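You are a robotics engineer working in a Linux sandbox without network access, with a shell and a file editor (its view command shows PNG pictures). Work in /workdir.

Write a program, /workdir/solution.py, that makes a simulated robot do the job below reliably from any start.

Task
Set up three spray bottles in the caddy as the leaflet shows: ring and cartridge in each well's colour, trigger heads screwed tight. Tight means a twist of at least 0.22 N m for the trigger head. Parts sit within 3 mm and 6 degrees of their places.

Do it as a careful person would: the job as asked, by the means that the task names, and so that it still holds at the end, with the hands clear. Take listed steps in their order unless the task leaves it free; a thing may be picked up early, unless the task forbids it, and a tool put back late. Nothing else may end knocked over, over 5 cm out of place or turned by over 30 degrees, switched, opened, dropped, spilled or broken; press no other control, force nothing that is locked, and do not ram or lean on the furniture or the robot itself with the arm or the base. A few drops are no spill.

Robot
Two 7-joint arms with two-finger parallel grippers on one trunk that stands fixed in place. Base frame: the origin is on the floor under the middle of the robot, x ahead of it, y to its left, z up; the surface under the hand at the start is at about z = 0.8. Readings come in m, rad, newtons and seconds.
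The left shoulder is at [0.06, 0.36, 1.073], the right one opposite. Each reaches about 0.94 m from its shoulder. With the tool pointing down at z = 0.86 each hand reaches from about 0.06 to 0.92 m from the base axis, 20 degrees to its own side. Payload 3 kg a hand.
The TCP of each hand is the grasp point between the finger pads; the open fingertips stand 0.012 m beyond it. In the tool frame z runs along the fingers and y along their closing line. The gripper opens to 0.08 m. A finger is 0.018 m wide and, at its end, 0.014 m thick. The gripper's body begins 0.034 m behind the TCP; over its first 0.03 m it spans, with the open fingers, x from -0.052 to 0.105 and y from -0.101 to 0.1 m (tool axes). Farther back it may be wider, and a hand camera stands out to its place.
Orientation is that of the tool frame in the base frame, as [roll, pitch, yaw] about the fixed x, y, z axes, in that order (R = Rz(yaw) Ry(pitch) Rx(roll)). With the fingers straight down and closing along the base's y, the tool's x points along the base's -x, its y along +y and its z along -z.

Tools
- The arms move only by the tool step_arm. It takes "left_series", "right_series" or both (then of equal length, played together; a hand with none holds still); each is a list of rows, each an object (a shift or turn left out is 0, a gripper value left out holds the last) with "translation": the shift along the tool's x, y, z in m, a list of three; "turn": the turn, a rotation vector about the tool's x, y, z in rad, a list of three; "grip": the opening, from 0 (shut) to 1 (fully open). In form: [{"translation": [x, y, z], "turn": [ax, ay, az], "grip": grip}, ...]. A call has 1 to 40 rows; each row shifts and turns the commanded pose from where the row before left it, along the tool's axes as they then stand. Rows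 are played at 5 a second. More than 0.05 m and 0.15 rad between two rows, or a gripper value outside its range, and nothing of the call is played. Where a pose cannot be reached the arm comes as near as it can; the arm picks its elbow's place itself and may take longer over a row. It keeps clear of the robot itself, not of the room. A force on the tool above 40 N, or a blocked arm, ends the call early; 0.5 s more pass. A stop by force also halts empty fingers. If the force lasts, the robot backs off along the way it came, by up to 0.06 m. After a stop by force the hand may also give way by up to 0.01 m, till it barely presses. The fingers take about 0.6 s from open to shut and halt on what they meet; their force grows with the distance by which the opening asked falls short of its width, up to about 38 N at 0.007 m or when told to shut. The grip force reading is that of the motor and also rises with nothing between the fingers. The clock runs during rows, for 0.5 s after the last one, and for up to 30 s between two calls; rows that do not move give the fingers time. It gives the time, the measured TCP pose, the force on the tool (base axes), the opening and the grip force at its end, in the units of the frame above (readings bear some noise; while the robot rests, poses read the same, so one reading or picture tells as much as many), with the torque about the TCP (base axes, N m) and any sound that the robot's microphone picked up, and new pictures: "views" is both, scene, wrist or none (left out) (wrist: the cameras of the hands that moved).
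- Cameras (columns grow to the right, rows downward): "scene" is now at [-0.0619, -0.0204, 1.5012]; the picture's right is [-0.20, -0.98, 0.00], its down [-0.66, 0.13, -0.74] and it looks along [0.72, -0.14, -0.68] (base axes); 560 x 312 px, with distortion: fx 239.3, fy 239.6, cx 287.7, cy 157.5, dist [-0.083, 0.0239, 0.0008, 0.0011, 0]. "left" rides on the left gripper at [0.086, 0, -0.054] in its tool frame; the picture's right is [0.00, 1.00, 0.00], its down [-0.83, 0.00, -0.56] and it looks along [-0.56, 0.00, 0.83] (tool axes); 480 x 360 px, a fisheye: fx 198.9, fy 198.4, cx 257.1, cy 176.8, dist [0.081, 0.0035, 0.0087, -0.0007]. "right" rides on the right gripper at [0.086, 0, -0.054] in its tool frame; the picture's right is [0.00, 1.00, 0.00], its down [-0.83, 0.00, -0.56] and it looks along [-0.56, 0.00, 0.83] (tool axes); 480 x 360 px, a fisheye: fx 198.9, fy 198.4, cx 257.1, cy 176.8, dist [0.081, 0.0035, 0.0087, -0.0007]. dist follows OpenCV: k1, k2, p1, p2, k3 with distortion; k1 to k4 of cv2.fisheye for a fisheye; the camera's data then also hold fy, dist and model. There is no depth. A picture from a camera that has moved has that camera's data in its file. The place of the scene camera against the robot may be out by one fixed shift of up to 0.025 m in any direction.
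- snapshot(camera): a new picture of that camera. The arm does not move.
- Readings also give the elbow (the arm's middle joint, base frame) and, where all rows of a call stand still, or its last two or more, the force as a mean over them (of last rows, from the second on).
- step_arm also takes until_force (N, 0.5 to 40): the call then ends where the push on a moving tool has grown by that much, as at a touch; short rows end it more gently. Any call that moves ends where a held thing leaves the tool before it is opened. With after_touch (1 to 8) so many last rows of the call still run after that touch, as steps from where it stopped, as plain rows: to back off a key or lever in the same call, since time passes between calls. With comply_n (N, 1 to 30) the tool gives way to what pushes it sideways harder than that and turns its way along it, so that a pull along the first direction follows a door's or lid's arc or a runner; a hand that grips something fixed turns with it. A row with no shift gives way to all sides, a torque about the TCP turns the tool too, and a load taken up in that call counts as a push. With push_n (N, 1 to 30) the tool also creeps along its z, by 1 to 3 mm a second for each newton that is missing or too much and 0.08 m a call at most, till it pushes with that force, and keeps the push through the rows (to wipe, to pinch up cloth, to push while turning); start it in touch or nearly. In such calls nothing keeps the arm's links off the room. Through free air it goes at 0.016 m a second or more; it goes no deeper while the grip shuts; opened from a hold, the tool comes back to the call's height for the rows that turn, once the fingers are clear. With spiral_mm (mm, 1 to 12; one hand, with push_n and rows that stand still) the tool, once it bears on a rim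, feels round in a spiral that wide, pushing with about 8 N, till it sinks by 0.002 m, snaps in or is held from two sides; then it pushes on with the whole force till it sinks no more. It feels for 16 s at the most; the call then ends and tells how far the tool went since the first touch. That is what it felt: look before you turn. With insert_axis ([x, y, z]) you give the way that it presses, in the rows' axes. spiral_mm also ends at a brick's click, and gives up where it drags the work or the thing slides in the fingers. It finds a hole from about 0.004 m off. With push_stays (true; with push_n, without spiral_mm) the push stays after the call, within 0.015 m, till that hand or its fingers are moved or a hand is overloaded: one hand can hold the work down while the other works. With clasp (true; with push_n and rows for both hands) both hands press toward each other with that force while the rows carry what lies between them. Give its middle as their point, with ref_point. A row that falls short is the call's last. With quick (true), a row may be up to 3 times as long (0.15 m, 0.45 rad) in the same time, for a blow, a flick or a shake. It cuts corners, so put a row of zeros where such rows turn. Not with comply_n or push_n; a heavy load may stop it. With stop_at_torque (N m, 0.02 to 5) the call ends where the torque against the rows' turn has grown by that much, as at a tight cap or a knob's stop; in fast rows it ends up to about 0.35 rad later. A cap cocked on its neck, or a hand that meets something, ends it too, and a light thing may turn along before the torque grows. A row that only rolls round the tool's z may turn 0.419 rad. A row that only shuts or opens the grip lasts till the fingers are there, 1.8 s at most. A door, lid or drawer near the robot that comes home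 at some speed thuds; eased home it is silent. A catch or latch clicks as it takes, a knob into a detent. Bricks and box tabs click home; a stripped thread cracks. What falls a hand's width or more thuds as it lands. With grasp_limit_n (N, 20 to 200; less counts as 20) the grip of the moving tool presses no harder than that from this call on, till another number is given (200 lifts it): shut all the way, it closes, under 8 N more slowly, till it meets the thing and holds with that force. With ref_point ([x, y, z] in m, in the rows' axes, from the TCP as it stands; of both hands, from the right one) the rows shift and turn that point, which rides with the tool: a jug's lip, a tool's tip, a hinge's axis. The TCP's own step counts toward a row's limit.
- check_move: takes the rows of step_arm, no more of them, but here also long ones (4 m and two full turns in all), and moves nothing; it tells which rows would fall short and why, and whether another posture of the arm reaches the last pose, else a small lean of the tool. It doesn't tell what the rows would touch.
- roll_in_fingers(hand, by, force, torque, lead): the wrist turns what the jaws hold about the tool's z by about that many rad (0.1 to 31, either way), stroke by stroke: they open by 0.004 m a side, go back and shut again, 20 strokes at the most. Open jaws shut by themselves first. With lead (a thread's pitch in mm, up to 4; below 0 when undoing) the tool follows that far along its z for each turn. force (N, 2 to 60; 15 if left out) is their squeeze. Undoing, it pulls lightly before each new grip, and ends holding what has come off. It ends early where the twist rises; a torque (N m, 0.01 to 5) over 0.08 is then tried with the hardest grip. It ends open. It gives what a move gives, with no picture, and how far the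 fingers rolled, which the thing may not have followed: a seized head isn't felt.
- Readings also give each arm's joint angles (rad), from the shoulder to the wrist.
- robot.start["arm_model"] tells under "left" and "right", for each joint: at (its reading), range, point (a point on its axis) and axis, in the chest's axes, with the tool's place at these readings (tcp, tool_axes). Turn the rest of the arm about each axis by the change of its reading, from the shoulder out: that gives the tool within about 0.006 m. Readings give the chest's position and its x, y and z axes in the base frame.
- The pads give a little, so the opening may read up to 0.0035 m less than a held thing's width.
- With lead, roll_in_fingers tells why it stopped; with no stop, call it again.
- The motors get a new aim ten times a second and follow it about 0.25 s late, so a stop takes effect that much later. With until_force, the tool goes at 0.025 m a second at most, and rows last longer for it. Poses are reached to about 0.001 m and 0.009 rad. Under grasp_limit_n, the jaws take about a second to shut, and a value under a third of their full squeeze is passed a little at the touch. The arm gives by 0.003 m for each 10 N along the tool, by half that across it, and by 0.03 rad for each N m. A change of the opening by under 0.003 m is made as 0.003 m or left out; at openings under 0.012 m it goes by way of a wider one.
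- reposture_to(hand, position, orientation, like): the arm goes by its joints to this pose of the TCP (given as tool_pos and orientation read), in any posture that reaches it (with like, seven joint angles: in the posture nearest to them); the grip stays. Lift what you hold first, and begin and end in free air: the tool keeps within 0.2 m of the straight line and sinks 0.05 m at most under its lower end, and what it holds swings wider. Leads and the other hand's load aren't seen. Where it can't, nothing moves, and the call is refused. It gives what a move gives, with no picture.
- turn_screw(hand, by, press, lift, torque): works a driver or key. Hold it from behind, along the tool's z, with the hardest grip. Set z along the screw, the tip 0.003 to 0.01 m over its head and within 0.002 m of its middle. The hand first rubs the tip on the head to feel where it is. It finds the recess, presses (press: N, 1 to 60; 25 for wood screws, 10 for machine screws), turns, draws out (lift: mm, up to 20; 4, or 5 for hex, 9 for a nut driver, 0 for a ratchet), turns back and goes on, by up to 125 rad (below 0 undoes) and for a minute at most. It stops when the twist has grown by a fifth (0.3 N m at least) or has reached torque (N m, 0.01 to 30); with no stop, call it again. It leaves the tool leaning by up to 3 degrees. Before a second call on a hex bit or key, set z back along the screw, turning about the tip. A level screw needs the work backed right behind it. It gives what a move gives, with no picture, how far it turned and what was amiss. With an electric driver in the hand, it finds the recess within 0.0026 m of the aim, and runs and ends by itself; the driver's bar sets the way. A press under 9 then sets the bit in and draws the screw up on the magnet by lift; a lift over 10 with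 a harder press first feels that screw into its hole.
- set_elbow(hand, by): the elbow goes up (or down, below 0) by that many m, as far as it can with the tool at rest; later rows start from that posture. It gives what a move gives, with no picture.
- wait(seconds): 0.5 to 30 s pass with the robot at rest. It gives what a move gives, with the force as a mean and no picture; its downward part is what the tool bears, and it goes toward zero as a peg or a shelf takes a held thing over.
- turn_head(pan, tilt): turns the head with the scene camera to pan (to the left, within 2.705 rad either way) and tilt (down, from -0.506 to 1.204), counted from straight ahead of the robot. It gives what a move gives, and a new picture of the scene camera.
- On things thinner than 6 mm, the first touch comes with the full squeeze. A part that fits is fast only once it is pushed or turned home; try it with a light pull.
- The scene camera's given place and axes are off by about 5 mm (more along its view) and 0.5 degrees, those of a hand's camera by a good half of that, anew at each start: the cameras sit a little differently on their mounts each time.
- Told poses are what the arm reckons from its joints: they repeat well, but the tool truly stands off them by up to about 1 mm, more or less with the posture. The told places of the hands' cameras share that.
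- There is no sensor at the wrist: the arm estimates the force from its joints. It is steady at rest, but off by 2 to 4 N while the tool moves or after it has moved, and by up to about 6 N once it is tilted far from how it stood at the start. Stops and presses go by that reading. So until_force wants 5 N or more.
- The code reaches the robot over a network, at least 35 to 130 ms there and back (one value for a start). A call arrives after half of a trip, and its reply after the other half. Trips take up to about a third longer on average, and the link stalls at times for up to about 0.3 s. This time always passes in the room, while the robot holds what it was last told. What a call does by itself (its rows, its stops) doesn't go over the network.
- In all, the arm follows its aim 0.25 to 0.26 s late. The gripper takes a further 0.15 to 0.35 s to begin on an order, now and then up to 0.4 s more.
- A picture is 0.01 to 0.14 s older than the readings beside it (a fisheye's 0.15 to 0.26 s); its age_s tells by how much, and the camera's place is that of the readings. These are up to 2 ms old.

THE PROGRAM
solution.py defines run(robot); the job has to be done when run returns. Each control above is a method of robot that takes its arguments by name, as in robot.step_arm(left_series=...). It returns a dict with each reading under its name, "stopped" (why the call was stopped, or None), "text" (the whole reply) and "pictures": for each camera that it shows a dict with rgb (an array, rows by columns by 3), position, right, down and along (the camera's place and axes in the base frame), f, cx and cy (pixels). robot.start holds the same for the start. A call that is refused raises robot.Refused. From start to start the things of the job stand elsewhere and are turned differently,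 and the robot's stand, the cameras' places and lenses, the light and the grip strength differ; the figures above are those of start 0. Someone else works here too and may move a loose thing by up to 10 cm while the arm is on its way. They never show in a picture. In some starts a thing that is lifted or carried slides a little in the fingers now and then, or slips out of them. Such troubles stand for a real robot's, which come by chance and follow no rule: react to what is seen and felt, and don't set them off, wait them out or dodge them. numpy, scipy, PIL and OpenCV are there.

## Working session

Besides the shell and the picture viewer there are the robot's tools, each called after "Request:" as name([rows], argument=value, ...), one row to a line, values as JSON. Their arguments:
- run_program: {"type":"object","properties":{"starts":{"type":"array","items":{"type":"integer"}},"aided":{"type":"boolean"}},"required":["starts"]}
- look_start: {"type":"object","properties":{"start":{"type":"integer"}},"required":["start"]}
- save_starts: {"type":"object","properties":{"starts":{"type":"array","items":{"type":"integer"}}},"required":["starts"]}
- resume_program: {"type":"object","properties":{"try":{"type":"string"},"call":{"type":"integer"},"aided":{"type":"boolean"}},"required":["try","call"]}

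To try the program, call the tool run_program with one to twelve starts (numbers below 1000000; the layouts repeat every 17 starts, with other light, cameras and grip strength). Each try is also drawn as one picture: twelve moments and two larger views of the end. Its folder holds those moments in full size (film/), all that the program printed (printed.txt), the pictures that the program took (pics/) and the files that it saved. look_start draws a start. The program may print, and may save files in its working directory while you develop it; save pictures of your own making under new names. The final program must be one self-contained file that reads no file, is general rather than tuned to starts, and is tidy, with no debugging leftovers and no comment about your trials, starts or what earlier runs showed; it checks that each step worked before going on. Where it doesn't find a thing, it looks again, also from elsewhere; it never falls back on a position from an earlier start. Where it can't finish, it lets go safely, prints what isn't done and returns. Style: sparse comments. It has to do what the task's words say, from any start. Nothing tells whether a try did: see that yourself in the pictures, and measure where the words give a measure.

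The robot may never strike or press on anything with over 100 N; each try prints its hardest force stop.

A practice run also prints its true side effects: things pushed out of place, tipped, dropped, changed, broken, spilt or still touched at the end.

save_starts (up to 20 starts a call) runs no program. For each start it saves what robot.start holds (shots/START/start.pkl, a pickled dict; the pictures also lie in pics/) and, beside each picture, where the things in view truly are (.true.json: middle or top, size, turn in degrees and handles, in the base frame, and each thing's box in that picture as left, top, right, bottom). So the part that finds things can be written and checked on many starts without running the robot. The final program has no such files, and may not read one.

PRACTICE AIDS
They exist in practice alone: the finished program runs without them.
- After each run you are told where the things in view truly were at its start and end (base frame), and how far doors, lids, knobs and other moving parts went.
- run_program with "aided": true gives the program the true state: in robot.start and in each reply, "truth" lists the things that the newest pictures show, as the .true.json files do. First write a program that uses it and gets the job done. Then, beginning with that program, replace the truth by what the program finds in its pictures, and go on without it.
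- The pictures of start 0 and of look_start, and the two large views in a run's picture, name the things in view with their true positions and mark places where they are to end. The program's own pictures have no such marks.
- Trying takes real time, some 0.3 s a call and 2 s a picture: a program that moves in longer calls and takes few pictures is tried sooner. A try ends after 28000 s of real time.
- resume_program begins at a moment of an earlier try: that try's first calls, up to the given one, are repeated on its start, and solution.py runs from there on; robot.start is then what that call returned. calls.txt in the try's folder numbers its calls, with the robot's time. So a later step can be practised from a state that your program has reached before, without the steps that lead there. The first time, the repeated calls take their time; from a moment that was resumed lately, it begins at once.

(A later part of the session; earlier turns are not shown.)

```bash
cd /workdir && wc -l src/*.py && cat src/a_geom.py src/b_vision.py
```

```text
  247 src/a_geom.py
  172 src/b_vision.py
  181 src/c_search.py
  137 src/d_arm.py
  182 src/e_plan.py
   82 src/f_rig.py
   76 src/g_scene.py
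 1077 total
"""Sets up three spray bottles in the caddy: bottles, rings, cartridges, then trigger heads."""
import itertools

import cv2
import numpy as np
from scipy.spatial import ConvexHull, cKDTree
from scipy.spatial.transform import Rotation

MM = 0.001
DEG = np.pi / 180
X, Y, Z = np.eye(3)
COUNTER = 0.800
MAT = COUNTER + 12 * MM
COLOURS = ("red", "green", "blue")
PARTS = ("bottle", "ring", "cartridge", "head")
CHANNEL = {"red": 0, "green": 1, "blue": 2, "white": 3, "dark": 4}


# ---------------------------------------------------------------- poses

def pose(p=(0, 0, 0), R=np.eye(3)):
    T = np.eye(4)
    T[:3, :3], T[:3, 3] = R, p
    return T


def turn(axis, angle):
    return pose(R=Rotation.from_rotvec(np.asarray(axis) * angle).as_matrix())


def twist(d):
    return pose(d[:3], Rotation.from_rotvec(d[3:]).as_matrix())


def inv(T):
    return np.linalg.inv(T)


def carry(T, points):
    return points @ T[..., :3, :3].swapaxes(-1, -2) + (T[:3, 3] if T.ndim == 2 else T[:, None, :3, 3])


def unit(v):
    return v / np.maximum(np.linalg.norm(v, axis=-1, keepdims=True), 1e-12)


def rotvec(R):
    return Rotation.from_matrix(R).as_rotvec()


def heading(v):
    return np.arctan2(v[..., 1], v[..., 0])


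def wrap(angle, period=2 * np.pi):
    return (angle + period / 2) % period - period / 2


def lean(T):
    return np.arccos(np.clip(T[..., 2, 2], -1, 1))


DOWN = turn(Y, np.pi)


# ---------------------------------------------------------------- shapes (given in mm)

def lathe(*profile, sides=24):
    a = np.arange(sides) * 2 * np.pi / sides
    return np.vstack([np.c_[r * np.cos(a), r * np.sin(a), np.full(sides, z)] for r, z in profile])


def block(x, y, z):
    return np.array(list(itertools.product(x, y, z)), float)


def slab(half, *outline):
    return np.array([(x, y, z) for x, z in outline for y in (-half, half)], float)


def rounded(half, r, z):
    a = (np.arange(16) - np.arange(16) // 4) * np.pi / 6
    corner = np.repeat([(1, 1), (-1, 1), (-1, -1), (1, -1)], 4, axis=0) * (half - r)
    return np.c_[corner + r * np.c_[np.cos(a), np.sin(a)], np.full(16, z)]


def square(half, x, y, z):
    return np.array([(x + a * half, y + b * half, z) for a, b in ((1, 1), (-1, 1), (-1, -1), (1, -1))])


def along(a, b, step):
    n = max(1, int(round(np.linalg.norm(b - a) / step)))
    return a + (b - a) * ((np.arange(n) + 0.5) / n)[:, None]


class Piece:
    """A convex solid of one tone. Holes are outlines on its top face, darker than the face."""

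    def __init__(self, points, tone, holes=(), creases=False, clear=False):
        self.hull = ConvexHull(points * MM)
        self.corners = self.hull.points[self.hull.vertices]
        self.planes = np.unique(np.round(self.hull.equations, 7), axis=0)
        self.centre = self.corners.mean(0)
        self.radius = np.linalg.norm(self.corners - self.centre, axis=1).max()
        self.tone, self.holes, self.creases, self.clear = tone, holes, creases, clear

    def edges(self, step):
        """Rows of point, tangent, the two face normals, the way out of the tone, crease flag."""
        hull = self.hull
        for i, near in enumerate(hull.neighbors):
            for k, j in enumerate(near):
                n1, n2 = hull.equations[i, :3], hull.equations[j, :3]
                if i < j and n1 @ n2 < 0.9999:
                    a, b = hull.points[np.delete(hull.simplices[i], k)]
                    for p in along(a, b, step):
                        yield np.r_[p, unit(b - a), n1, n2, unit(n1 + n2), self.creases and n1 @ n2 < 0.6]
        for hole in self.holes:
            for a, b in zip(hole * MM, np.roll(hole, -1, 0) * MM):
                for p in along(a, b, step):
                    yield np.r_[p, unit(b - a), Z, -Z, np.cross(Z, unit(b - a)), 2]

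    def skin(self, step):
        points = []
        for a, b, c in self.hull.points[self.hull.simplices]:
            n = int(max(np.linalg.norm(u - v) for u, v in ((a, b), (b, c), (c, a))) / step * 1.5) + 1
            i, j = np.triu_indices(n + 1)
            points.append(a + np.outer(i, b - a) / n + np.outer(j - i, c - a) / n)
        points = np.vstack([self.corners] + points)
        return points[np.unique(np.floor(points / step), axis=0, return_index=True)[1]]

    def depth(self, points):
        return -(points @ self.planes[:, :3].T + self.planes[:, 3]).max(-1)

    def hides(self, eye, points, near=1.2 * MM):
        """Whether the lines from the points to the eye pass through the solid."""
        height = points @ self.planes[:, :3].T + self.planes[:, 3]
        slope = unit(eye - points) @ self.planes[:, :3].T
        with np.errstate(divide="ignore", invalid="ignore"):
            t = -(height + 0.1 * MM) / slope
        enter = np.where(slope < 0, t, -np.inf).max(1)
        leave = np.where(slope >= 0, t, np.inf).min(1)
        return (leave > enter) & (leave > near) & (enter < np.linalg.norm(eye - points, axis=1))


class Shape:
    def __init__(self, pieces, step):
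        self.pieces = pieces
        rows = []
        for piece in pieces:
            own = np.array([np.r_[row, CHANNEL.get(piece.tone, -1)] for row in piece.edges(step * MM)])
            for other in pieces:
                if other is not piece and other.tone == piece.tone:
                    own = own[other.depth(own[:, :3]) < -0.3 * MM]
            rows.append(own)
        rows = np.vstack(rows)
        self.point, self.tangent, self.face1, self.face2, self.out = rows[:, :15].reshape(-1, 5, 3).swapaxes(0, 1)
        self.mark, self.channel = rows[:, 15].astype(int), rows[:, 16].astype(int)
        self.corners = np.vstack([piece.corners for piece in pieces])
        self.centre = (self.corners.min(0) + self.corners.max(0)) / 2
        self.radius = np.linalg.norm(self.corners - self.centre, axis=1).max()
        self.middle = np.average([p.centre for p in pieces], 0, [p.hull.volume for p in pieces])
        self.opaque = not any(piece.clear for piece in pieces)
        self.enough = 0.5 if self.opaque else 0.38
        self.skin = np.vstack([piece.skin(max(4, min(step, 8)) * MM) for piece in pieces if piece.radius < 0.3])

    def hides(self, eye, points):
        hidden = np.zeros(len(points), bool)
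        ray = unit(eye - points)
        for piece in self.pieces:
            close = np.linalg.norm(np.cross(piece.centre - points, ray), axis=1) < piece.radius
            if close.any() and not piece.clear:
                hidden[close] |= piece.hides(eye, points[close])
        return hidden

    def outline(self, eye):
        """The edge samples seen from the eye, and which of them border the tone."""
        first, second = (np.sum((eye - self.point) * face, 1) > 0 for face in (self.face1, self.face2))
        rim = np.where(self.mark == 2, first, first != second)
        seen = np.flatnonzero(rim | (first & second & (self.mark == 1)))
        seen = seen[~self.hides(eye, self.point[seen])]
        return seen, rim[seen]


def ring_shape(colour):
    wall = lathe((14.5, 0), (21.9, 0), (14.5, 12.5), (21.9, 12.5)).reshape(4, 24, 3)
    return Shape([Piece(wall[:, [k - 2, k - 1, k]].reshape(-1, 3), colour, creases=True) for k in range(0, 24, 2)], 3.5)


def cartridge_shape(colour):
    return Shape([Piece(lathe((10.2, 0.5), (10.2, 46.3)), colour),
                  Piece(lathe((14, 46.3), (14, 48.8)), "white", holes=[lathe((3.1, 48.8), sides=12)])], 3)


def post_pieces(foot):
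    return [Piece(lathe((7.7, 0), (7.7, 103), sides=16) + foot, "grey"),
            Piece(lathe((14, 103), (14, 114.5), sides=16) + foot, "grey", creases=True,
                  holes=[lathe((3.9, 114.5), sides=12) + foot])]


POSTS = [np.array([115, y, 114.5]) for y in (-120, 0, 120)]
WELLS = [np.array([0, y, 40.8]) for y in (100, 0, -100)]
SHAPES = {
    "bottle": Shape([
        Piece(np.vstack([rounded(22.8, 6.5, 0), rounded(24.6, 8.2, 1.8), rounded(24.6, 8.2, 84.6),
                         rounded(22.8, 6.5, 86.4)]), "glass", clear=True),
        Piece(lathe((18, 86.4), (18, 86.9)), "white"),
        Piece(lathe((13.8, 86.4), (13.8, 116.2)), "white", holes=[lathe((11.4, 116.2))])], 4),
    "head": Shape([
        Piece(lathe((2, 0), (2, 94.6), sides=12), "white"),
        Piece(lathe((17.9, 94.6), (17.9, 113)), "white"),
        Piece(lathe((11.5, 113), (11.5, 133)), "white"),
        Piece(slab(10.4, (-23.7, 140), (-23.7, 145.4), (-10, 153.2), (37.4, 154.9), (37.4, 137.8),
                   (11.2, 131.9), (-12.9, 131.9)), "white"),
        Piece(block((37.4, 50.7), (-6.4, 6.4), (142, 153)), "grey"),
        Piece(slab(4.8, (24.7, 137.8), (36.2, 137.8), (49, 108.2), (45, 105.6)), "grey")], 4),
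    "caddy": Shape([Piece(block((-36, 36), (-145, 145), (0, 40.8)), "white", creases=True,
                          holes=[square(26, *well) for well in WELLS])], 7),
    "board": Shape([Piece(block((-158.4, 158.4), (-389.4, 389.4), (-0.5, 0)), "dark")]
                   + [piece for post in POSTS for piece in post_pieces(post * (1, 1, 0))], 14),
    "leaflet": Shape([Piece(slab(208, (-96, 2), (51, 2), (55, 267)), "grey", creases=True),
                      Piece(block((-96, 98), (-208, 208), (0, 2)), "grey")], 12),
}
for _colour in COLOURS:
    SHAPES[_colour + " ring"] = ring_shape(_colour)
    SHAPES[_colour + " cartridge"] = cartridge_shape(_colour)


class Body:
    def __init__(self, name, T):
        self.name, self.T, self.shape = name, T, SHAPES[name]
        self.kind = name.split()[-1]
        self.views, self.score = [], 0.0

    @property
    def centre(self):
        return carry(self.T, self.shape.centre)

    @property
    def skin(self):
        return carry(self.T, self.shape.skin)

    def at(self, T):
        return Body(self.name, T)

    def hides(self, eye, points):
        back = inv(self.T)
        return self.shape.hides(carry(back, eye), carry(back, points))


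# ---------------------------------------------------------------- pictures

def hand_pieces(opening):
    pieces = [Piece(block((-22, 22), (-104, 104), (-110, -33)), "grey")]
    gap = opening / MM / 2
    for side in (-1, 1):
        tip = block((-10.5, 10.5), (gap - 0.5, gap + 15), (-6, 14))
        root = block((-14, 14), (gap + 6, gap + 30), (-36, -20))
        pieces.append(Piece(np.vstack([tip, root]) * (1, side, 1), "grey"))
    return pieces


class View:
    """A picture of a hand's fisheye; `mount` is that camera's correction, shared by its views."""

    def __init__(self, picture, tool, opening, mount):
        axes = Rotation.from_matrix(np.c_[picture["right"], picture["down"], picture["along"]]).as_matrix()
        self.told, self.tool, self.mount = pose(picture["position"], axes), tool, mount
        self.focus = np.array([picture["f"], picture["fy"]])
        self.middle = np.array([picture["cx"], picture["cy"]])
        self.dist = np.r_[np.asarray(picture["dist"])[::-1], 1]
        rgb = np.asarray(picture["rgb"], np.float32)
        self.valid = self.free_pixels(rgb.shape, opening)
        self.develop(rgb)

    def free_pixels(self, size, opening):
        v, u = np.mgrid[1.5:size[0]:4, 1.5:size[1]:4]
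        flat = (np.c_[u.ravel(), v.ravel()] - self.middle) / self.focus
        table = np.linspace(0, 1.4, 100)
        angle = np.interp(np.linalg.norm(flat, axis=1), table * np.polyval(self.dist, table ** 2), table)
        in_tool = inv(self.tool) @ self.told
        far = carry(in_tool, np.c_[unit(flat) * np.sin(angle)[:, None], np.cos(angle)])
        free = angle < 62 * DEG
        for piece in hand_pieces(opening):
            free &= ~piece.hides(in_tool[:3, 3], far)
        free = cv2.resize(free.reshape(u.shape).astype(np.float32), size[1::-1])
        free[:3], free[-3:], free[:, :3], free[:, -3:] = 0, 0, 0, 0
        return (free > 0.9).astype(np.float32)

    def develop(self, rgb):
        pixels = rgb[self.valid > 0]
        grey = pixels[np.ptp(pixels, axis=1) < 0.25 * pixels.max(1)]
        rgb = rgb / grey.mean(0)
        rgb /= np.percentile(rgb.mean(2)[self.valid > 0], 92)
        self.rgb = cv2.GaussianBlur(rgb, (0, 0), 0.6).astype(np.float32)
        low, middle, high = np.moveaxis(np.sort(self.rgb, 2), 2, 0)
        hues = np.clip(2.5 * (self.rgb - middle[..., None]) / (high[..., None] + 0.15) - 0.15, 0, 1)
        self.tones = np.dstack([hues, np.minimum(low, 1.3), 1 - np.minimum(high, 1.0)])
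        steps = np.linalg.norm(self.rgb[:, 1:] - self.rgb[:, :-1], axis=2)
        self.grain = np.percentile(steps[self.valid[:, 1:] > 0], 35)

    @property
    def T(self):
        return self.told @ twist(self.mount)

    def project(self, points):
        T = self.T
        q = (points - T[:3, 3]) @ T[:3, :3]
        r = np.hypot(q[..., 0], q[..., 1]) + 1e-9
        angle = np.minimum(np.arctan2(r, q[..., 2]), 1.5)
        return q[..., :2] * (angle * np.polyval(self.dist, angle ** 2) / r)[..., None] * self.focus + self.middle


def sample(image, uv, how=cv2.INTER_LINEAR):
    return cv2.remap(image, uv.astype(np.float32), None, how)


class Edges:
    """Where a body's edges should lie in a view, and where the picture has them."""

    def __init__(self, body, view, reach, others=()):
        shape, eye = body.shape, view.T[:3, 3]
        seen, rim = shape.outline(carry(inv(body.T), eye))
        self.total = len(seen)
        points = carry(body.T, shape.point[seen])
        uv = view.project(points)
        keep = sample(view.valid, uv[:, None])[:, 0] > 0.99 if len(seen) else np.zeros(0, bool)
        for other in others:
            if keep.any() and np.linalg.norm(np.cross(other.centre - eye, unit(body.centre - eye))) < (
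                    other.shape.radius + shape.radius):
                keep[keep] = ~other.hides(eye, points[keep])
        self.count = keep.sum()
        if self.count < 6:
            self.count = 0
            return
        seen, rim, uv, self.points = seen[keep], rim[keep], uv[keep], points[keep]
        slope = (view.project(self.points[:, None] + 1e-5 * np.eye(3)) - uv[:, None]) / 1e-5
        run, out = (np.einsum("ni,nij->nj", v[seen] @ body.T[:3, :3].T, slope) for v in (shape.tangent, shape.out))
        self.length = np.linalg.norm(run, axis=1) / np.linalg.norm(slope, axis=(1, 2)) * np.sqrt(2)
        run = unit(run)
        normal = run[:, ::-1] * (1, -1)
        normal *= np.where(np.sum(normal * out, 1) < 0, -1, 1)[:, None]
        self.slope = np.einsum("nij,nj->ni", slope, normal)
        self.uv, self.normal = uv, normal
        self.trace(view, run, np.where(rim, shape.channel[seen], -1), reach)

    def trace(self, view, run, channel, reach):
        steps = np.arange(-np.ceil(reach) - 1.5, np.ceil(reach) + 1.6, 0.5)
        line = self.uv[:, None] + steps[:, None] * self.normal[:, None]
        rgb = sum(sample(view.rgb, line + s * run[:, None], cv2.INTER_CUBIC) for s in (-1, 0, 1)) / 3
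        strength = np.linalg.norm(rgb[:, 2:] - rgb[:, :-2], axis=2)
        tones = np.dstack([sample(view.tones[..., :4], line), sample(view.tones[..., 4], line)])
        tone = tones[np.arange(self.count), :, channel]
        falls = (tone[:, :-2] > tone[:, 2:]) | (channel < 0)[:, None]
        rows, steps = np.arange(self.count), steps[2:-2]
        inner = strength[:, 1:-1]
        peak = (inner >= strength[:, :-2]) & (inner > strength[:, 2:])
        merit = peak * np.where(falls[:, 1:-1], 1, np.where(channel < 3, 0.05, 0.2)[:, None])
        merit = merit * np.sqrt(inner) * np.exp(-0.7 * (steps / reach) ** 2)
        best = merit.argmax(1)
        a, b, c = (strength[rows, best + k] for k in range(3))
        self.miss = steps[best] + 0.25 * (a - c) / np.minimum(a - 2 * b + c, -1e-6)
        self.trust = (merit[rows, best] > 0) * b ** 2 / (b ** 2 + (2.5 * view.grain) ** 2) * np.minimum(self.length, 1)
        self.trust *= np.where(falls[rows, best + 1], 1, np.where(channel < 3, 0.05, 0.5))


def support(body, views, others=()):
    """The share of the body's visible edges that the pictures bear out."""
    found = expected = 0.0
    for view in views:
        edges = Edges(body, view, 3, others)
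        if edges.count:
            weight = 1 / np.linalg.norm(body.centre - view.T[:3, 3]) ** 2
            found += weight * np.sum(edges.trust * np.exp(-(edges.miss / 0.9) ** 2))
            expected += weight * np.minimum(edges.length, 1).sum()
    return found / expected if expected else 0.0


FLAT = np.array([20 * MM, 20 * MM, 0.1 * MM, 0.05 * DEG, 0.05 * DEG, 20 * DEG])
FREE = np.array([20 * MM, 20 * MM, 10 * MM, 15 * DEG, 15 * DEG, 20 * DEG])
MOUNT = np.array([2.5 * MM, 2.5 * MM, 3 * MM, 0.3 * DEG, 0.3 * DEG, 0.3 * DEG])
COARSE, FINE = (6, 5, 4, 3, 2, 2, 1.5), (3, 2, 2, 1.5)


def fit(bodies, views, slack, reaches=COARSE, others=(), frame=None, mounts=()):
    """Moves the bodies, and the given camera mounts, till the edges match the pictures.

    The slack tells how far a body may shift and turn, about the frame's origin and axes.
    """
    size = 6 * (len(bodies) + len(mounts))
    spread = np.r_[np.broadcast_to(slack, (len(bodies), 6)).ravel(), np.tile(MOUNT, len(mounts))]
    frames = [pose(body.centre) if frame is None else frame for body in bodies]
    begin = [body.T for body in bodies]
    state = np.r_[np.zeros(6 * len(bodies)), np.ravel(mounts)]
    for reach in reaches:
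        blocks = []
        for (i, body), view in itertools.product(enumerate(bodies), views):
            edges = Edges(body, view, reach, [b for b in (*bodies, *others) if b is not body])
            if not edges.count:
                continue
            J = np.zeros((edges.count, size))
            pivots = [(i, frames[i] @ pose(state[6 * i:6 * i + 3]), 1)]
            pivots += [(len(bodies) + k, view.T, -1) for k, mount in enumerate(mounts) if mount is view.mount]
            for k, F, sign in pivots:
                lever = np.cross(edges.points - F[:3, 3], edges.slope)
                J[:, 6 * k:6 * k + 6] = sign * np.c_[edges.slope @ F[:3, :3], lever @ F[:3, :3]]
            blocks.append((J, edges.miss, edges.trust))
        if not blocks:
            return
        J, miss, trust = (np.concatenate(part) for part in zip(*blocks))
        step = np.zeros(size)
        for scale in (reach, reach / 2, reach / 3):
            weight = trust / (1 + ((miss - J @ step) / scale) ** 2) ** 2 / (0.25 * reach + 0.4) ** 2
            step = np.linalg.solve((J.T * weight) @ J + np.diag(spread ** -2),
                                   J.T @ (weight * miss) - state / spread ** 2)
        state += step
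        for i, body in enumerate(bodies):
            body.T = frames[i] @ twist(state[6 * i:6 * i + 6]) @ inv(frames[i]) @ begin[i]
        for mount, value in zip(mounts, state[6 * len(bodies):].reshape(-1, 6)):
            mount[:] = value
```

```bash
cd /workdir && cat src/c_search.py src/d_arm.py
```

```text
# ---------------------------------------------------------------- finding things

CELL, LEVEL = 2.5 * MM, 4 * MM
LYING = {"bottle": 90, "cartridge": 86, "head": 101}


class Mosaic:
    """The views laid over each other on level planes: five tones and the doubled edge angle."""

    def __init__(self, views, low, high):
        self.views, self.low, self.levels = views, np.asarray(low[:2]), {}
        self.size = 4 * np.ceil((np.asarray(high[:2]) - self.low) / CELL / 4).astype(int)

    def level(self, k):
        if k not in self.levels:
            i, j = np.mgrid[1.5:self.size[0]:4, 1.5:self.size[1]:4]
            points = np.dstack([self.low[0] + CELL * i, self.low[1] + CELL * j, np.full(i.shape, k * LEVEL)])
            total, weights = 0.0, 1.0
            for view in self.views:
                near = np.linalg.norm(points - view.T[:3, 3], axis=2, keepdims=True) ** -4
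                fine = cv2.resize(np.dstack([view.project(points), near]).astype(np.float32), None, fx=4, fy=4)
                uv = fine[..., :2]
                weight = fine[..., 2] * cv2.erode(sample(view.valid, uv), None)
                rgb = sample(view.rgb, uv)
                gx, gy = (cv2.Sobel(rgb, -1, *order, scale=0.125) for order in ((0, 1), (1, 0)))
                xx, yy, xy = (cv2.transform(product, np.ones((1, 3))) for product in (gx * gx, gy * gy, gx * gy))
                edge = np.dstack([xx - yy, 2 * xy]) / (xx + yy + np.float32(2 * view.grain) ** 2)[..., None]
                total = total + weight[..., None] * np.dstack([sample(view.tones, uv), edge])
                weights = weights + weight
            mean = cv2.GaussianBlur(total / weights[..., None], (0, 0), 0.8)
            self.levels[k] = np.ascontiguousarray(np.moveaxis(mean, 2, 0))
        return self.levels[k]

    def gather(self, points, channel, weights):
        """The weighted sum of a channel over the points, moved from the origin to each cell."""
        cells, index = np.unique(np.round(points / (CELL, CELL, LEVEL)).astype(int), axis=0, return_inverse=True)
        total = np.zeros(self.size, np.float32)
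        nx, ny = self.size
        for (i, j, k), weight in zip(cells, np.bincount(index.ravel(), weights).astype(np.float32)):
            total[max(-i, 0):nx - max(i, 0), max(-j, 0):ny - max(j, 0)] += (
                weight * self.level(k)[channel, max(i, 0):nx + min(i, 0), max(j, 0):ny + min(j, 0)])
        return total

    def mean(self, points, channel):
        points = points[::len(points) // 30 + 1]
        return self.gather(points, channel, np.ones(len(points)) / len(points)) if len(points) else 0.0

    def match(self, body):
        shape, R = body.shape, body.T[:3, :3]
        bulk = np.linalg.norm(shape.point - shape.middle, axis=1) < (65 * MM if body.kind == "head" else 1)
        seen, rim = shape.outline(carry(inv(body.T), body.centre + Z))
        seen, rim = seen[bulk[seen]], rim[bulk[seen]]
        run = shape.tangent[seen] @ R.T
        across = unit(np.cross(run, Z))
        across *= np.sign(np.sum(across * (shape.out[seen] @ R.T), 1))[:, None]
        points, angle = carry(body.T, shape.point[seen]), 2 * heading(across)
        flat = np.linalg.norm(run[:, :2], axis=1)
        flat /= flat.sum()
        score = self.gather(points, 5, flat * np.cos(angle)) + self.gather(points, 6, flat * np.sin(angle))
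        inside = carry(body.T, shape.point - 2 * MM * shape.out)
        for channel in sorted(set(shape.channel) - {-1}, reverse=True) if shape.opaque else ():
            own = self.mean(inside[bulk & (shape.channel == channel)], channel)
            score += own - self.mean((points + 5 * MM * across)[rim & (shape.channel[seen] == channel)], channel)
            if channel < len(COLOURS):
                score *= np.minimum(4 * own, 1)
        return score

    def peaks(self, name, poses, count, allowed=None):
        """The best matches of the named thing, lying in one of the poses."""
        scores = np.array([self.match(Body(name, T)) for T in poses])
        attitudes = np.array([np.r_[T[:3, 2], T[2, :3]] for T in poses])
        places = self.low + CELL * np.dstack(np.indices(self.size))
        if allowed is not None:
            scores[:, ~allowed(places)] = -np.inf
        found = []
        for _ in range(count):
            k, i, j = np.unravel_index(scores.argmax(), scores.shape)
            found.append(Body(name, pose(np.r_[places[i, j], 0]) @ poses[k]))
            alike = np.linalg.norm(attitudes - attitudes[k], axis=1) < 0.6
            scores[alike, max(i - 8, 0):i + 9, max(j - 8, 0):j + 9] = -np.inf
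        return found


def resting(name, tipped, floor, yaws):
    """Poses of a thing with its middle over the origin and its lowest point on the floor (degrees)."""
    shape, poses = SHAPES[name], []
    for side in (-90, 90) if name == "head" else (0,):
        attitude = turn(Y, tipped * DEG) @ turn(Z, side * DEG)
        x, y, _ = carry(attitude, shape.middle)
        T = pose((-x, -y, floor - carry(attitude, shape.corners)[:, 2].min())) @ attitude
        poses += [turn(Z, yaw * DEG) @ T for yaw in yaws]
    return poses


def rests(name, usual):
    """Groups of poses in which a part usually lies, or else may lie."""
    def tipped(angle, floor, step):
        return resting(name, angle, floor, range(0, 360, step))

    kind = name.split()[-1]
    if usual:
        return [tipped(LYING["head"], MAT, 12) if kind == "head" else
                resting(name, 0, MAT, range(0, 90, 15) if kind == "bottle" else [0])]
    if kind == "ring":
        return [tipped(0, COUNTER, 360) + tipped(28, COUNTER, 45)]
    if kind == "cartridge":
        return [tipped(86, COUNTER, 20) + tipped(86, MAT, 20), tipped(180, MAT, 360) + tipped(0, COUNTER, 360)]
    if kind == "bottle":
        return [tipped(20, COUNTER, 30), tipped(90, COUNTER, 12), tipped(90, MAT, 12)]
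    return [tipped(89, COUNTER, 12) + tipped(101, COUNTER, 12), tipped(114, COUNTER, 12)]


def nearest_views(body, views, count=5):
    def worth(view):
        uv = view.project(carry(body.T, body.shape.point[::7]))
        return sample(view.valid, uv[:, None]).mean() / np.linalg.norm(body.centre - view.T[:3, 3]) ** 2

    return sorted((view for view in views if worth(view) > 1), key=worth, reverse=True)[:count]


def overlap(a, b):
    if np.linalg.norm(a.centre - b.centre) > a.shape.radius + b.shape.radius:
        return False
    points = carry(inv(b.T) @ a.T, np.array([piece.centre for piece in a.shape.pieces] + [a.shape.middle]))
    return any((piece.depth(points) > 0).any() for piece in b.shape.pieces)


def settle(body, views, others, reaches=COARSE):
    """Fits a loose part freely, and then flat on the mat if the pictures allow that."""
    body.views = nearest_views(body, views)
    fit([body], body.views, FREE, reaches, others)
    body.score = support(body, body.views, others)
    if lean(body.T) < 14 * DEG and abs(body.T[2, 3] - MAT) < 6 * MM:
        flat = body.at(pose(np.r_[body.centre[:2], MAT]) @ turn(Z, heading(body.T[:3, 0])))
        fit([flat], body.views, FLAT, FINE, others)
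        score = support(flat, body.views, others)
        if score > body.score - 0.05:
            body.T, body.score = flat.T, score


def polish(body, views, others):
    """Fits a part that does not stand flat again from turned poses, and keeps the best."""
    if lean(body.T) > 1 * DEG:
        about, begin = pose(carry(body.T, body.shape.middle)), body.T
        for axis in np.vstack([np.eye(3), -np.eye(3)]):
            other = body.at(about @ turn(axis, (10 if body.kind == "head" else 22) * DEG) @ inv(about) @ begin)
            settle(other, views, others)
            if other.score > body.score + 0.01:
                body.T, body.score, body.views = other.T, other.score, other.views


def search(names, views, known, board):
    """Finds as many of the named parts as it can on and around the board."""
    def allowed(places):
        local = (places - board.T[:2, 3]) @ board.T[:2, :2]
        free = (abs(local[..., 0]) < 0.21) & (abs(local[..., 1]) < 0.54)
        for body in known + found:
            if body.kind in PARTS:
                free &= np.linalg.norm(places - carry(body.T, body.shape.middle)[:2], axis=2) > 22 * MM
        return free

    def clashes(body):
        return any(overlap(body, other) or other.kind in PARTS and overlap(other, body) for other in known + found)

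    mosaic = Mosaic(views, board.T[:3, 3] - (0.27, 0.6, 0), board.T[:3, 3] + (0.27, 0.6, 0))
    missing, found, candidates = list(names), [], []
    for usual in (True, False):
        for name in sorted(set(missing)):
            for poses in rests(name, usual):
                for body in mosaic.peaks(name, poses, missing.count(name) + (2 if usual else 5), allowed):
                    if not clashes(body):
                        settle(body, views, known + found)
                        candidates.append(body)
        for body in sorted(candidates, key=lambda body: -body.score):
            if body.score > body.shape.enough + 0.12 * usual and body.name in missing and not clashes(body):
                polish(body, views, known + found)
                found.append(body)
                missing.remove(body.name)
    return found


# ---------------------------------------------------------------- arms and room

class Arm:
    HOME = np.array([0, 0, 0, 1.9, 0, 1.25, -0.78])
    STIFF = np.array([1, 0.3, 2, 0.3, 0.4, 0.3, 0.1])

    def __init__(self, side, start):
        model = start["arm_model"][side]
        chest = pose(start["chest position"], np.transpose(start["chest axes"]))
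        self.side, self.mount = side, np.zeros(6)
        self.zero, (self.low, self.high) = np.array(model["at"]), np.transpose(model["range"])
        self.low[3] = max(self.low[3], 0.5)  # short of the straight elbow
        self.points = carry(chest, np.array(model["point"]))
        self.axes = unit(np.array(model["axis"]) @ chest[:3, :3].T)
        self.tool = chest @ pose(model["tcp"], Rotation.from_matrix(np.transpose(model["tool_axes"])).as_matrix())
        self.shoulder = self.points[1]

    def forward(self, q):
        """Tool poses, joint axes and joint places for rows of joint angles."""
        T = np.tile(np.eye(4), (len(q), 1, 1))
        R, axes, points = T[:, :3, :3], [], []
        for axis, point, angle in zip(self.axes, self.points, (q - self.zero).T[..., None, None]):
            axes.append(R @ axis)
            points.append(R @ point + T[:, :3, 3])
            K = np.cross(np.eye(3), axis)
            R[:] = R @ (np.eye(3) + np.sin(angle) * K + (1 - np.cos(angle)) * (K @ K))
            T[:, :3, 3] = points[-1] - R @ point
        return T @ self.tool, np.stack(axes, 1), np.stack(points, 1)

    def inverse(self, T, q, rounds=30, pull=0.2):
        """Joint angles near q for the poses, and how far they fall short."""
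        for left in range(rounds, 0, -1):
            now, axes, points = self.forward(q)
            error = np.c_[(T - now)[:, :3, 3], 0.2 * rotvec(T[:, :3, :3] @ now[:, :3, :3].swapaxes(1, 2))]
            Jt = np.concatenate([np.cross(axes, now[:, None, :3, 3] - points), 0.2 * axes], 2)
            J = Jt.swapaxes(1, 2)
            ease = np.maximum(self.low + 0.4 - q, 0) - np.maximum(q - self.high + 0.4, 0)
            drift = (pull * (left > 6) * (self.STIFF * (self.HOME - q) + 4 * ease))[..., None]
            step = (drift + Jt @ np.linalg.solve(J @ Jt + 2e-4 * np.eye(6), error[..., None] - J @ drift))[..., 0]
            step /= np.maximum(1, abs(step).max(1, keepdims=True) / 0.5)
            q = np.clip(q + step, self.low + 0.06, self.high - 0.06)
        return q, np.linalg.norm(error, axis=1)

    def strain(self, q):
        room = np.minimum(q - self.low, self.high - q)
        return np.sum(self.STIFF * (q - self.HOME) ** 2 + 30 * np.maximum(0.4 - room, 0) ** 2, -1)

    def solve(self, T):
        """The easiest posture for each pose, and its strain (infinite if out of reach)."""
        goals, q = np.repeat(T, 3, 0), np.tile(self.HOME, (3 * len(T), 1))
        q[:, 0] = heading(goals[:, :3, 3] - self.shoulder)
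        q[:, 4] = np.tile((0, 1.6, -1.6), len(T))
        roll = heading((inv(self.forward(q)[0]) @ goals)[:, :3, 0])
        q[:, 6] += wrap(roll)
        q, error = self.inverse(goals, q)
        strain = np.where(error < 0.5 * MM, self.strain(q), np.inf).reshape(-1, 3)
        return q.reshape(-1, 3, 7)[np.arange(len(T)), strain.argmin(1)], strain.min(1)


def box_gaps(points, boxes):
    """Signed distance from each point to the nearest of the boxes (box, axis, low and high)."""
    gaps = np.full(points.shape[:-1], np.inf, points.dtype)
    for box in boxes.astype(points.dtype):
        x, y, z = (np.maximum(low - points[..., k], points[..., k] - high) for k, (low, high) in enumerate(box))
        outside = np.sqrt(np.maximum(x, 0) ** 2 + np.maximum(y, 0) ** 2 + np.maximum(z, 0) ** 2)
        gaps = np.minimum(gaps, outside + np.minimum(np.maximum(np.maximum(x, y), z), 0))
    return gaps


# Tool frame: palm, flange, plug, camera, boom, wrist, wrist knob. A finger counts y from its pad.
HAND = MM * np.array([[(-26, 26), (-103, 103), (-110, -34)], [(-32, 32), (-50, 50), (-110, -40)],
                      [(-53, 0), (-18, 18), (-82, -44)], [(72, 113), (-20, 20), (-85, -48)],
                      [(30, 100), (-14, 14), (-102, -66)], [(-46, 46), (-46, 46), (-215, -105)],
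                      [(0, 85), (0, 85), (-158, -112)]])
FINGER = MM * np.array([[(-9, 9), (0, 14.5), (-7.5, 12)], [(-10, 10), (0, 20), (-14, -7.5)],
                        [(-12, 12), (3, 26), (-34, -14)]])
# Board frame: what the hands may come close to, and the walls, shelf and stored things that they keep off.
FLOORS = np.array([[(-0.2, 1), (-1, 2), (-1, COUNTER - MAT)], [(-0.16, 0.16), (-0.39, 0.39), (-1, 0)]])
KEEP_OFF = np.array([[(-1, 1), (-2, -0.62), (-1, 2)], [(0.44, 1), (-1, 2), (-1, 2)], [(0.25, 1), (-1, 2), (0.59, 2)],
                     [(0.225, 1), (-1, 2), (-1, 0.08)], [(0.25, 1), (0.3, 2), (-1, 0.15)],
                     [(0.32, 1), (-1, 2), (-1, 0.3)], [(0.14, 1), (0.5, 2), (-1, 0.15)]])
FAR = 30 * MM


def hand_gaps(points, T, opening, sweep=0.0):
    """The least distance of the hand at each pose from the points; sweep adds its way in along z."""
    hand, finger = HAND.copy(), FINGER.copy()
    hand[:, 2, 0] -= sweep
    finger[:, 2, 0] -= sweep
    half, gaps = np.broadcast_to(opening, len(T)) / 2, np.full(len(T), FAR)
    for rows in np.array_split(np.arange(len(T)), len(T) // 40 + 1):
        places = T[rows, :3, 3]
        near = points[((points > places.min(0) - 0.26) & (points < places.max(0) + 0.26)).all(1)]
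        local = carry(inv(T[rows]).astype(np.float32), near.astype(np.float32))
        i, j = np.nonzero((local[..., 2] < 12 * MM + FAR) & (abs(local[..., 1]) < 103 * MM + FAR)
                          & (abs(local[..., 0] - 30 * MM) < 83 * MM + FAR))
        local = local[i, j]
        found = box_gaps(local, hand)
        local[:, 1] = abs(local[:, 1]) - half[rows[i]]
        np.minimum.at(gaps, rows[i], np.minimum(found, box_gaps(local, finger)))
    return gaps


class World:
    """What stands in the way: the given bodies and the room around the board."""

    def __init__(self, board, bodies, zones=()):
        self.back, self.zones = inv(board.T), np.array([*KEEP_OFF, *zones])
        self.points = np.vstack([body.skin for body in (board, *bodies)])
        self.tree = cKDTree(self.points)

    def room_gaps(self, T, opening):
        """Distances of the hand from the floors and from the zones."""
        hand, finger = (np.vstack([block(*box) for box in boxes]) for boxes in (HAND, FINGER))
        finger = finger + np.broadcast_to(opening, len(T))[:, None, None] * Y / 2
        corners = carry(self.back @ T, np.hstack([np.tile(hand, (len(T), 1, 1)), finger, finger * (1, -1, 1)]))
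        floors = box_gaps(corners, FLOORS)
        floors[:, :len(hand)] -= 3 * MM
        return floors.min(1), box_gaps(corners, self.zones).min(1)

    def point_gaps(self, points, radius=0.0):
        """For each row of points, the least distance of balls around them from anything."""
        room = box_gaps(carry(self.back, points), np.vstack([FLOORS, self.zones]))
        things = self.tree.query(points, distance_upper_bound=radius + FAR)[0]
        return np.minimum(np.minimum(room, things).min(-1) - radius, FAR)

    def arm_gaps(self, arm, q):
        T, _, joints = arm.forward(q)
        forearm = [joints[:, 3] + share * (joints[:, 5] - joints[:, 3]) for share in (0, 0.4, 0.7, 1)]
        return self.point_gaps(np.stack(forearm + [T[:, :3, 3] - 0.21 * T[:, :3, 2]], 1), 62 * MM)

    def gaps(self, T, opening, load=None):
        """The least distance of the hand, and of the points that it carries, from anything."""
        gaps = np.min([*self.room_gaps(T, opening), hand_gaps(self.points, T, opening)], 0)
        return gaps if load is None else np.minimum(gaps, self.point_gaps(carry(T, load)))
```

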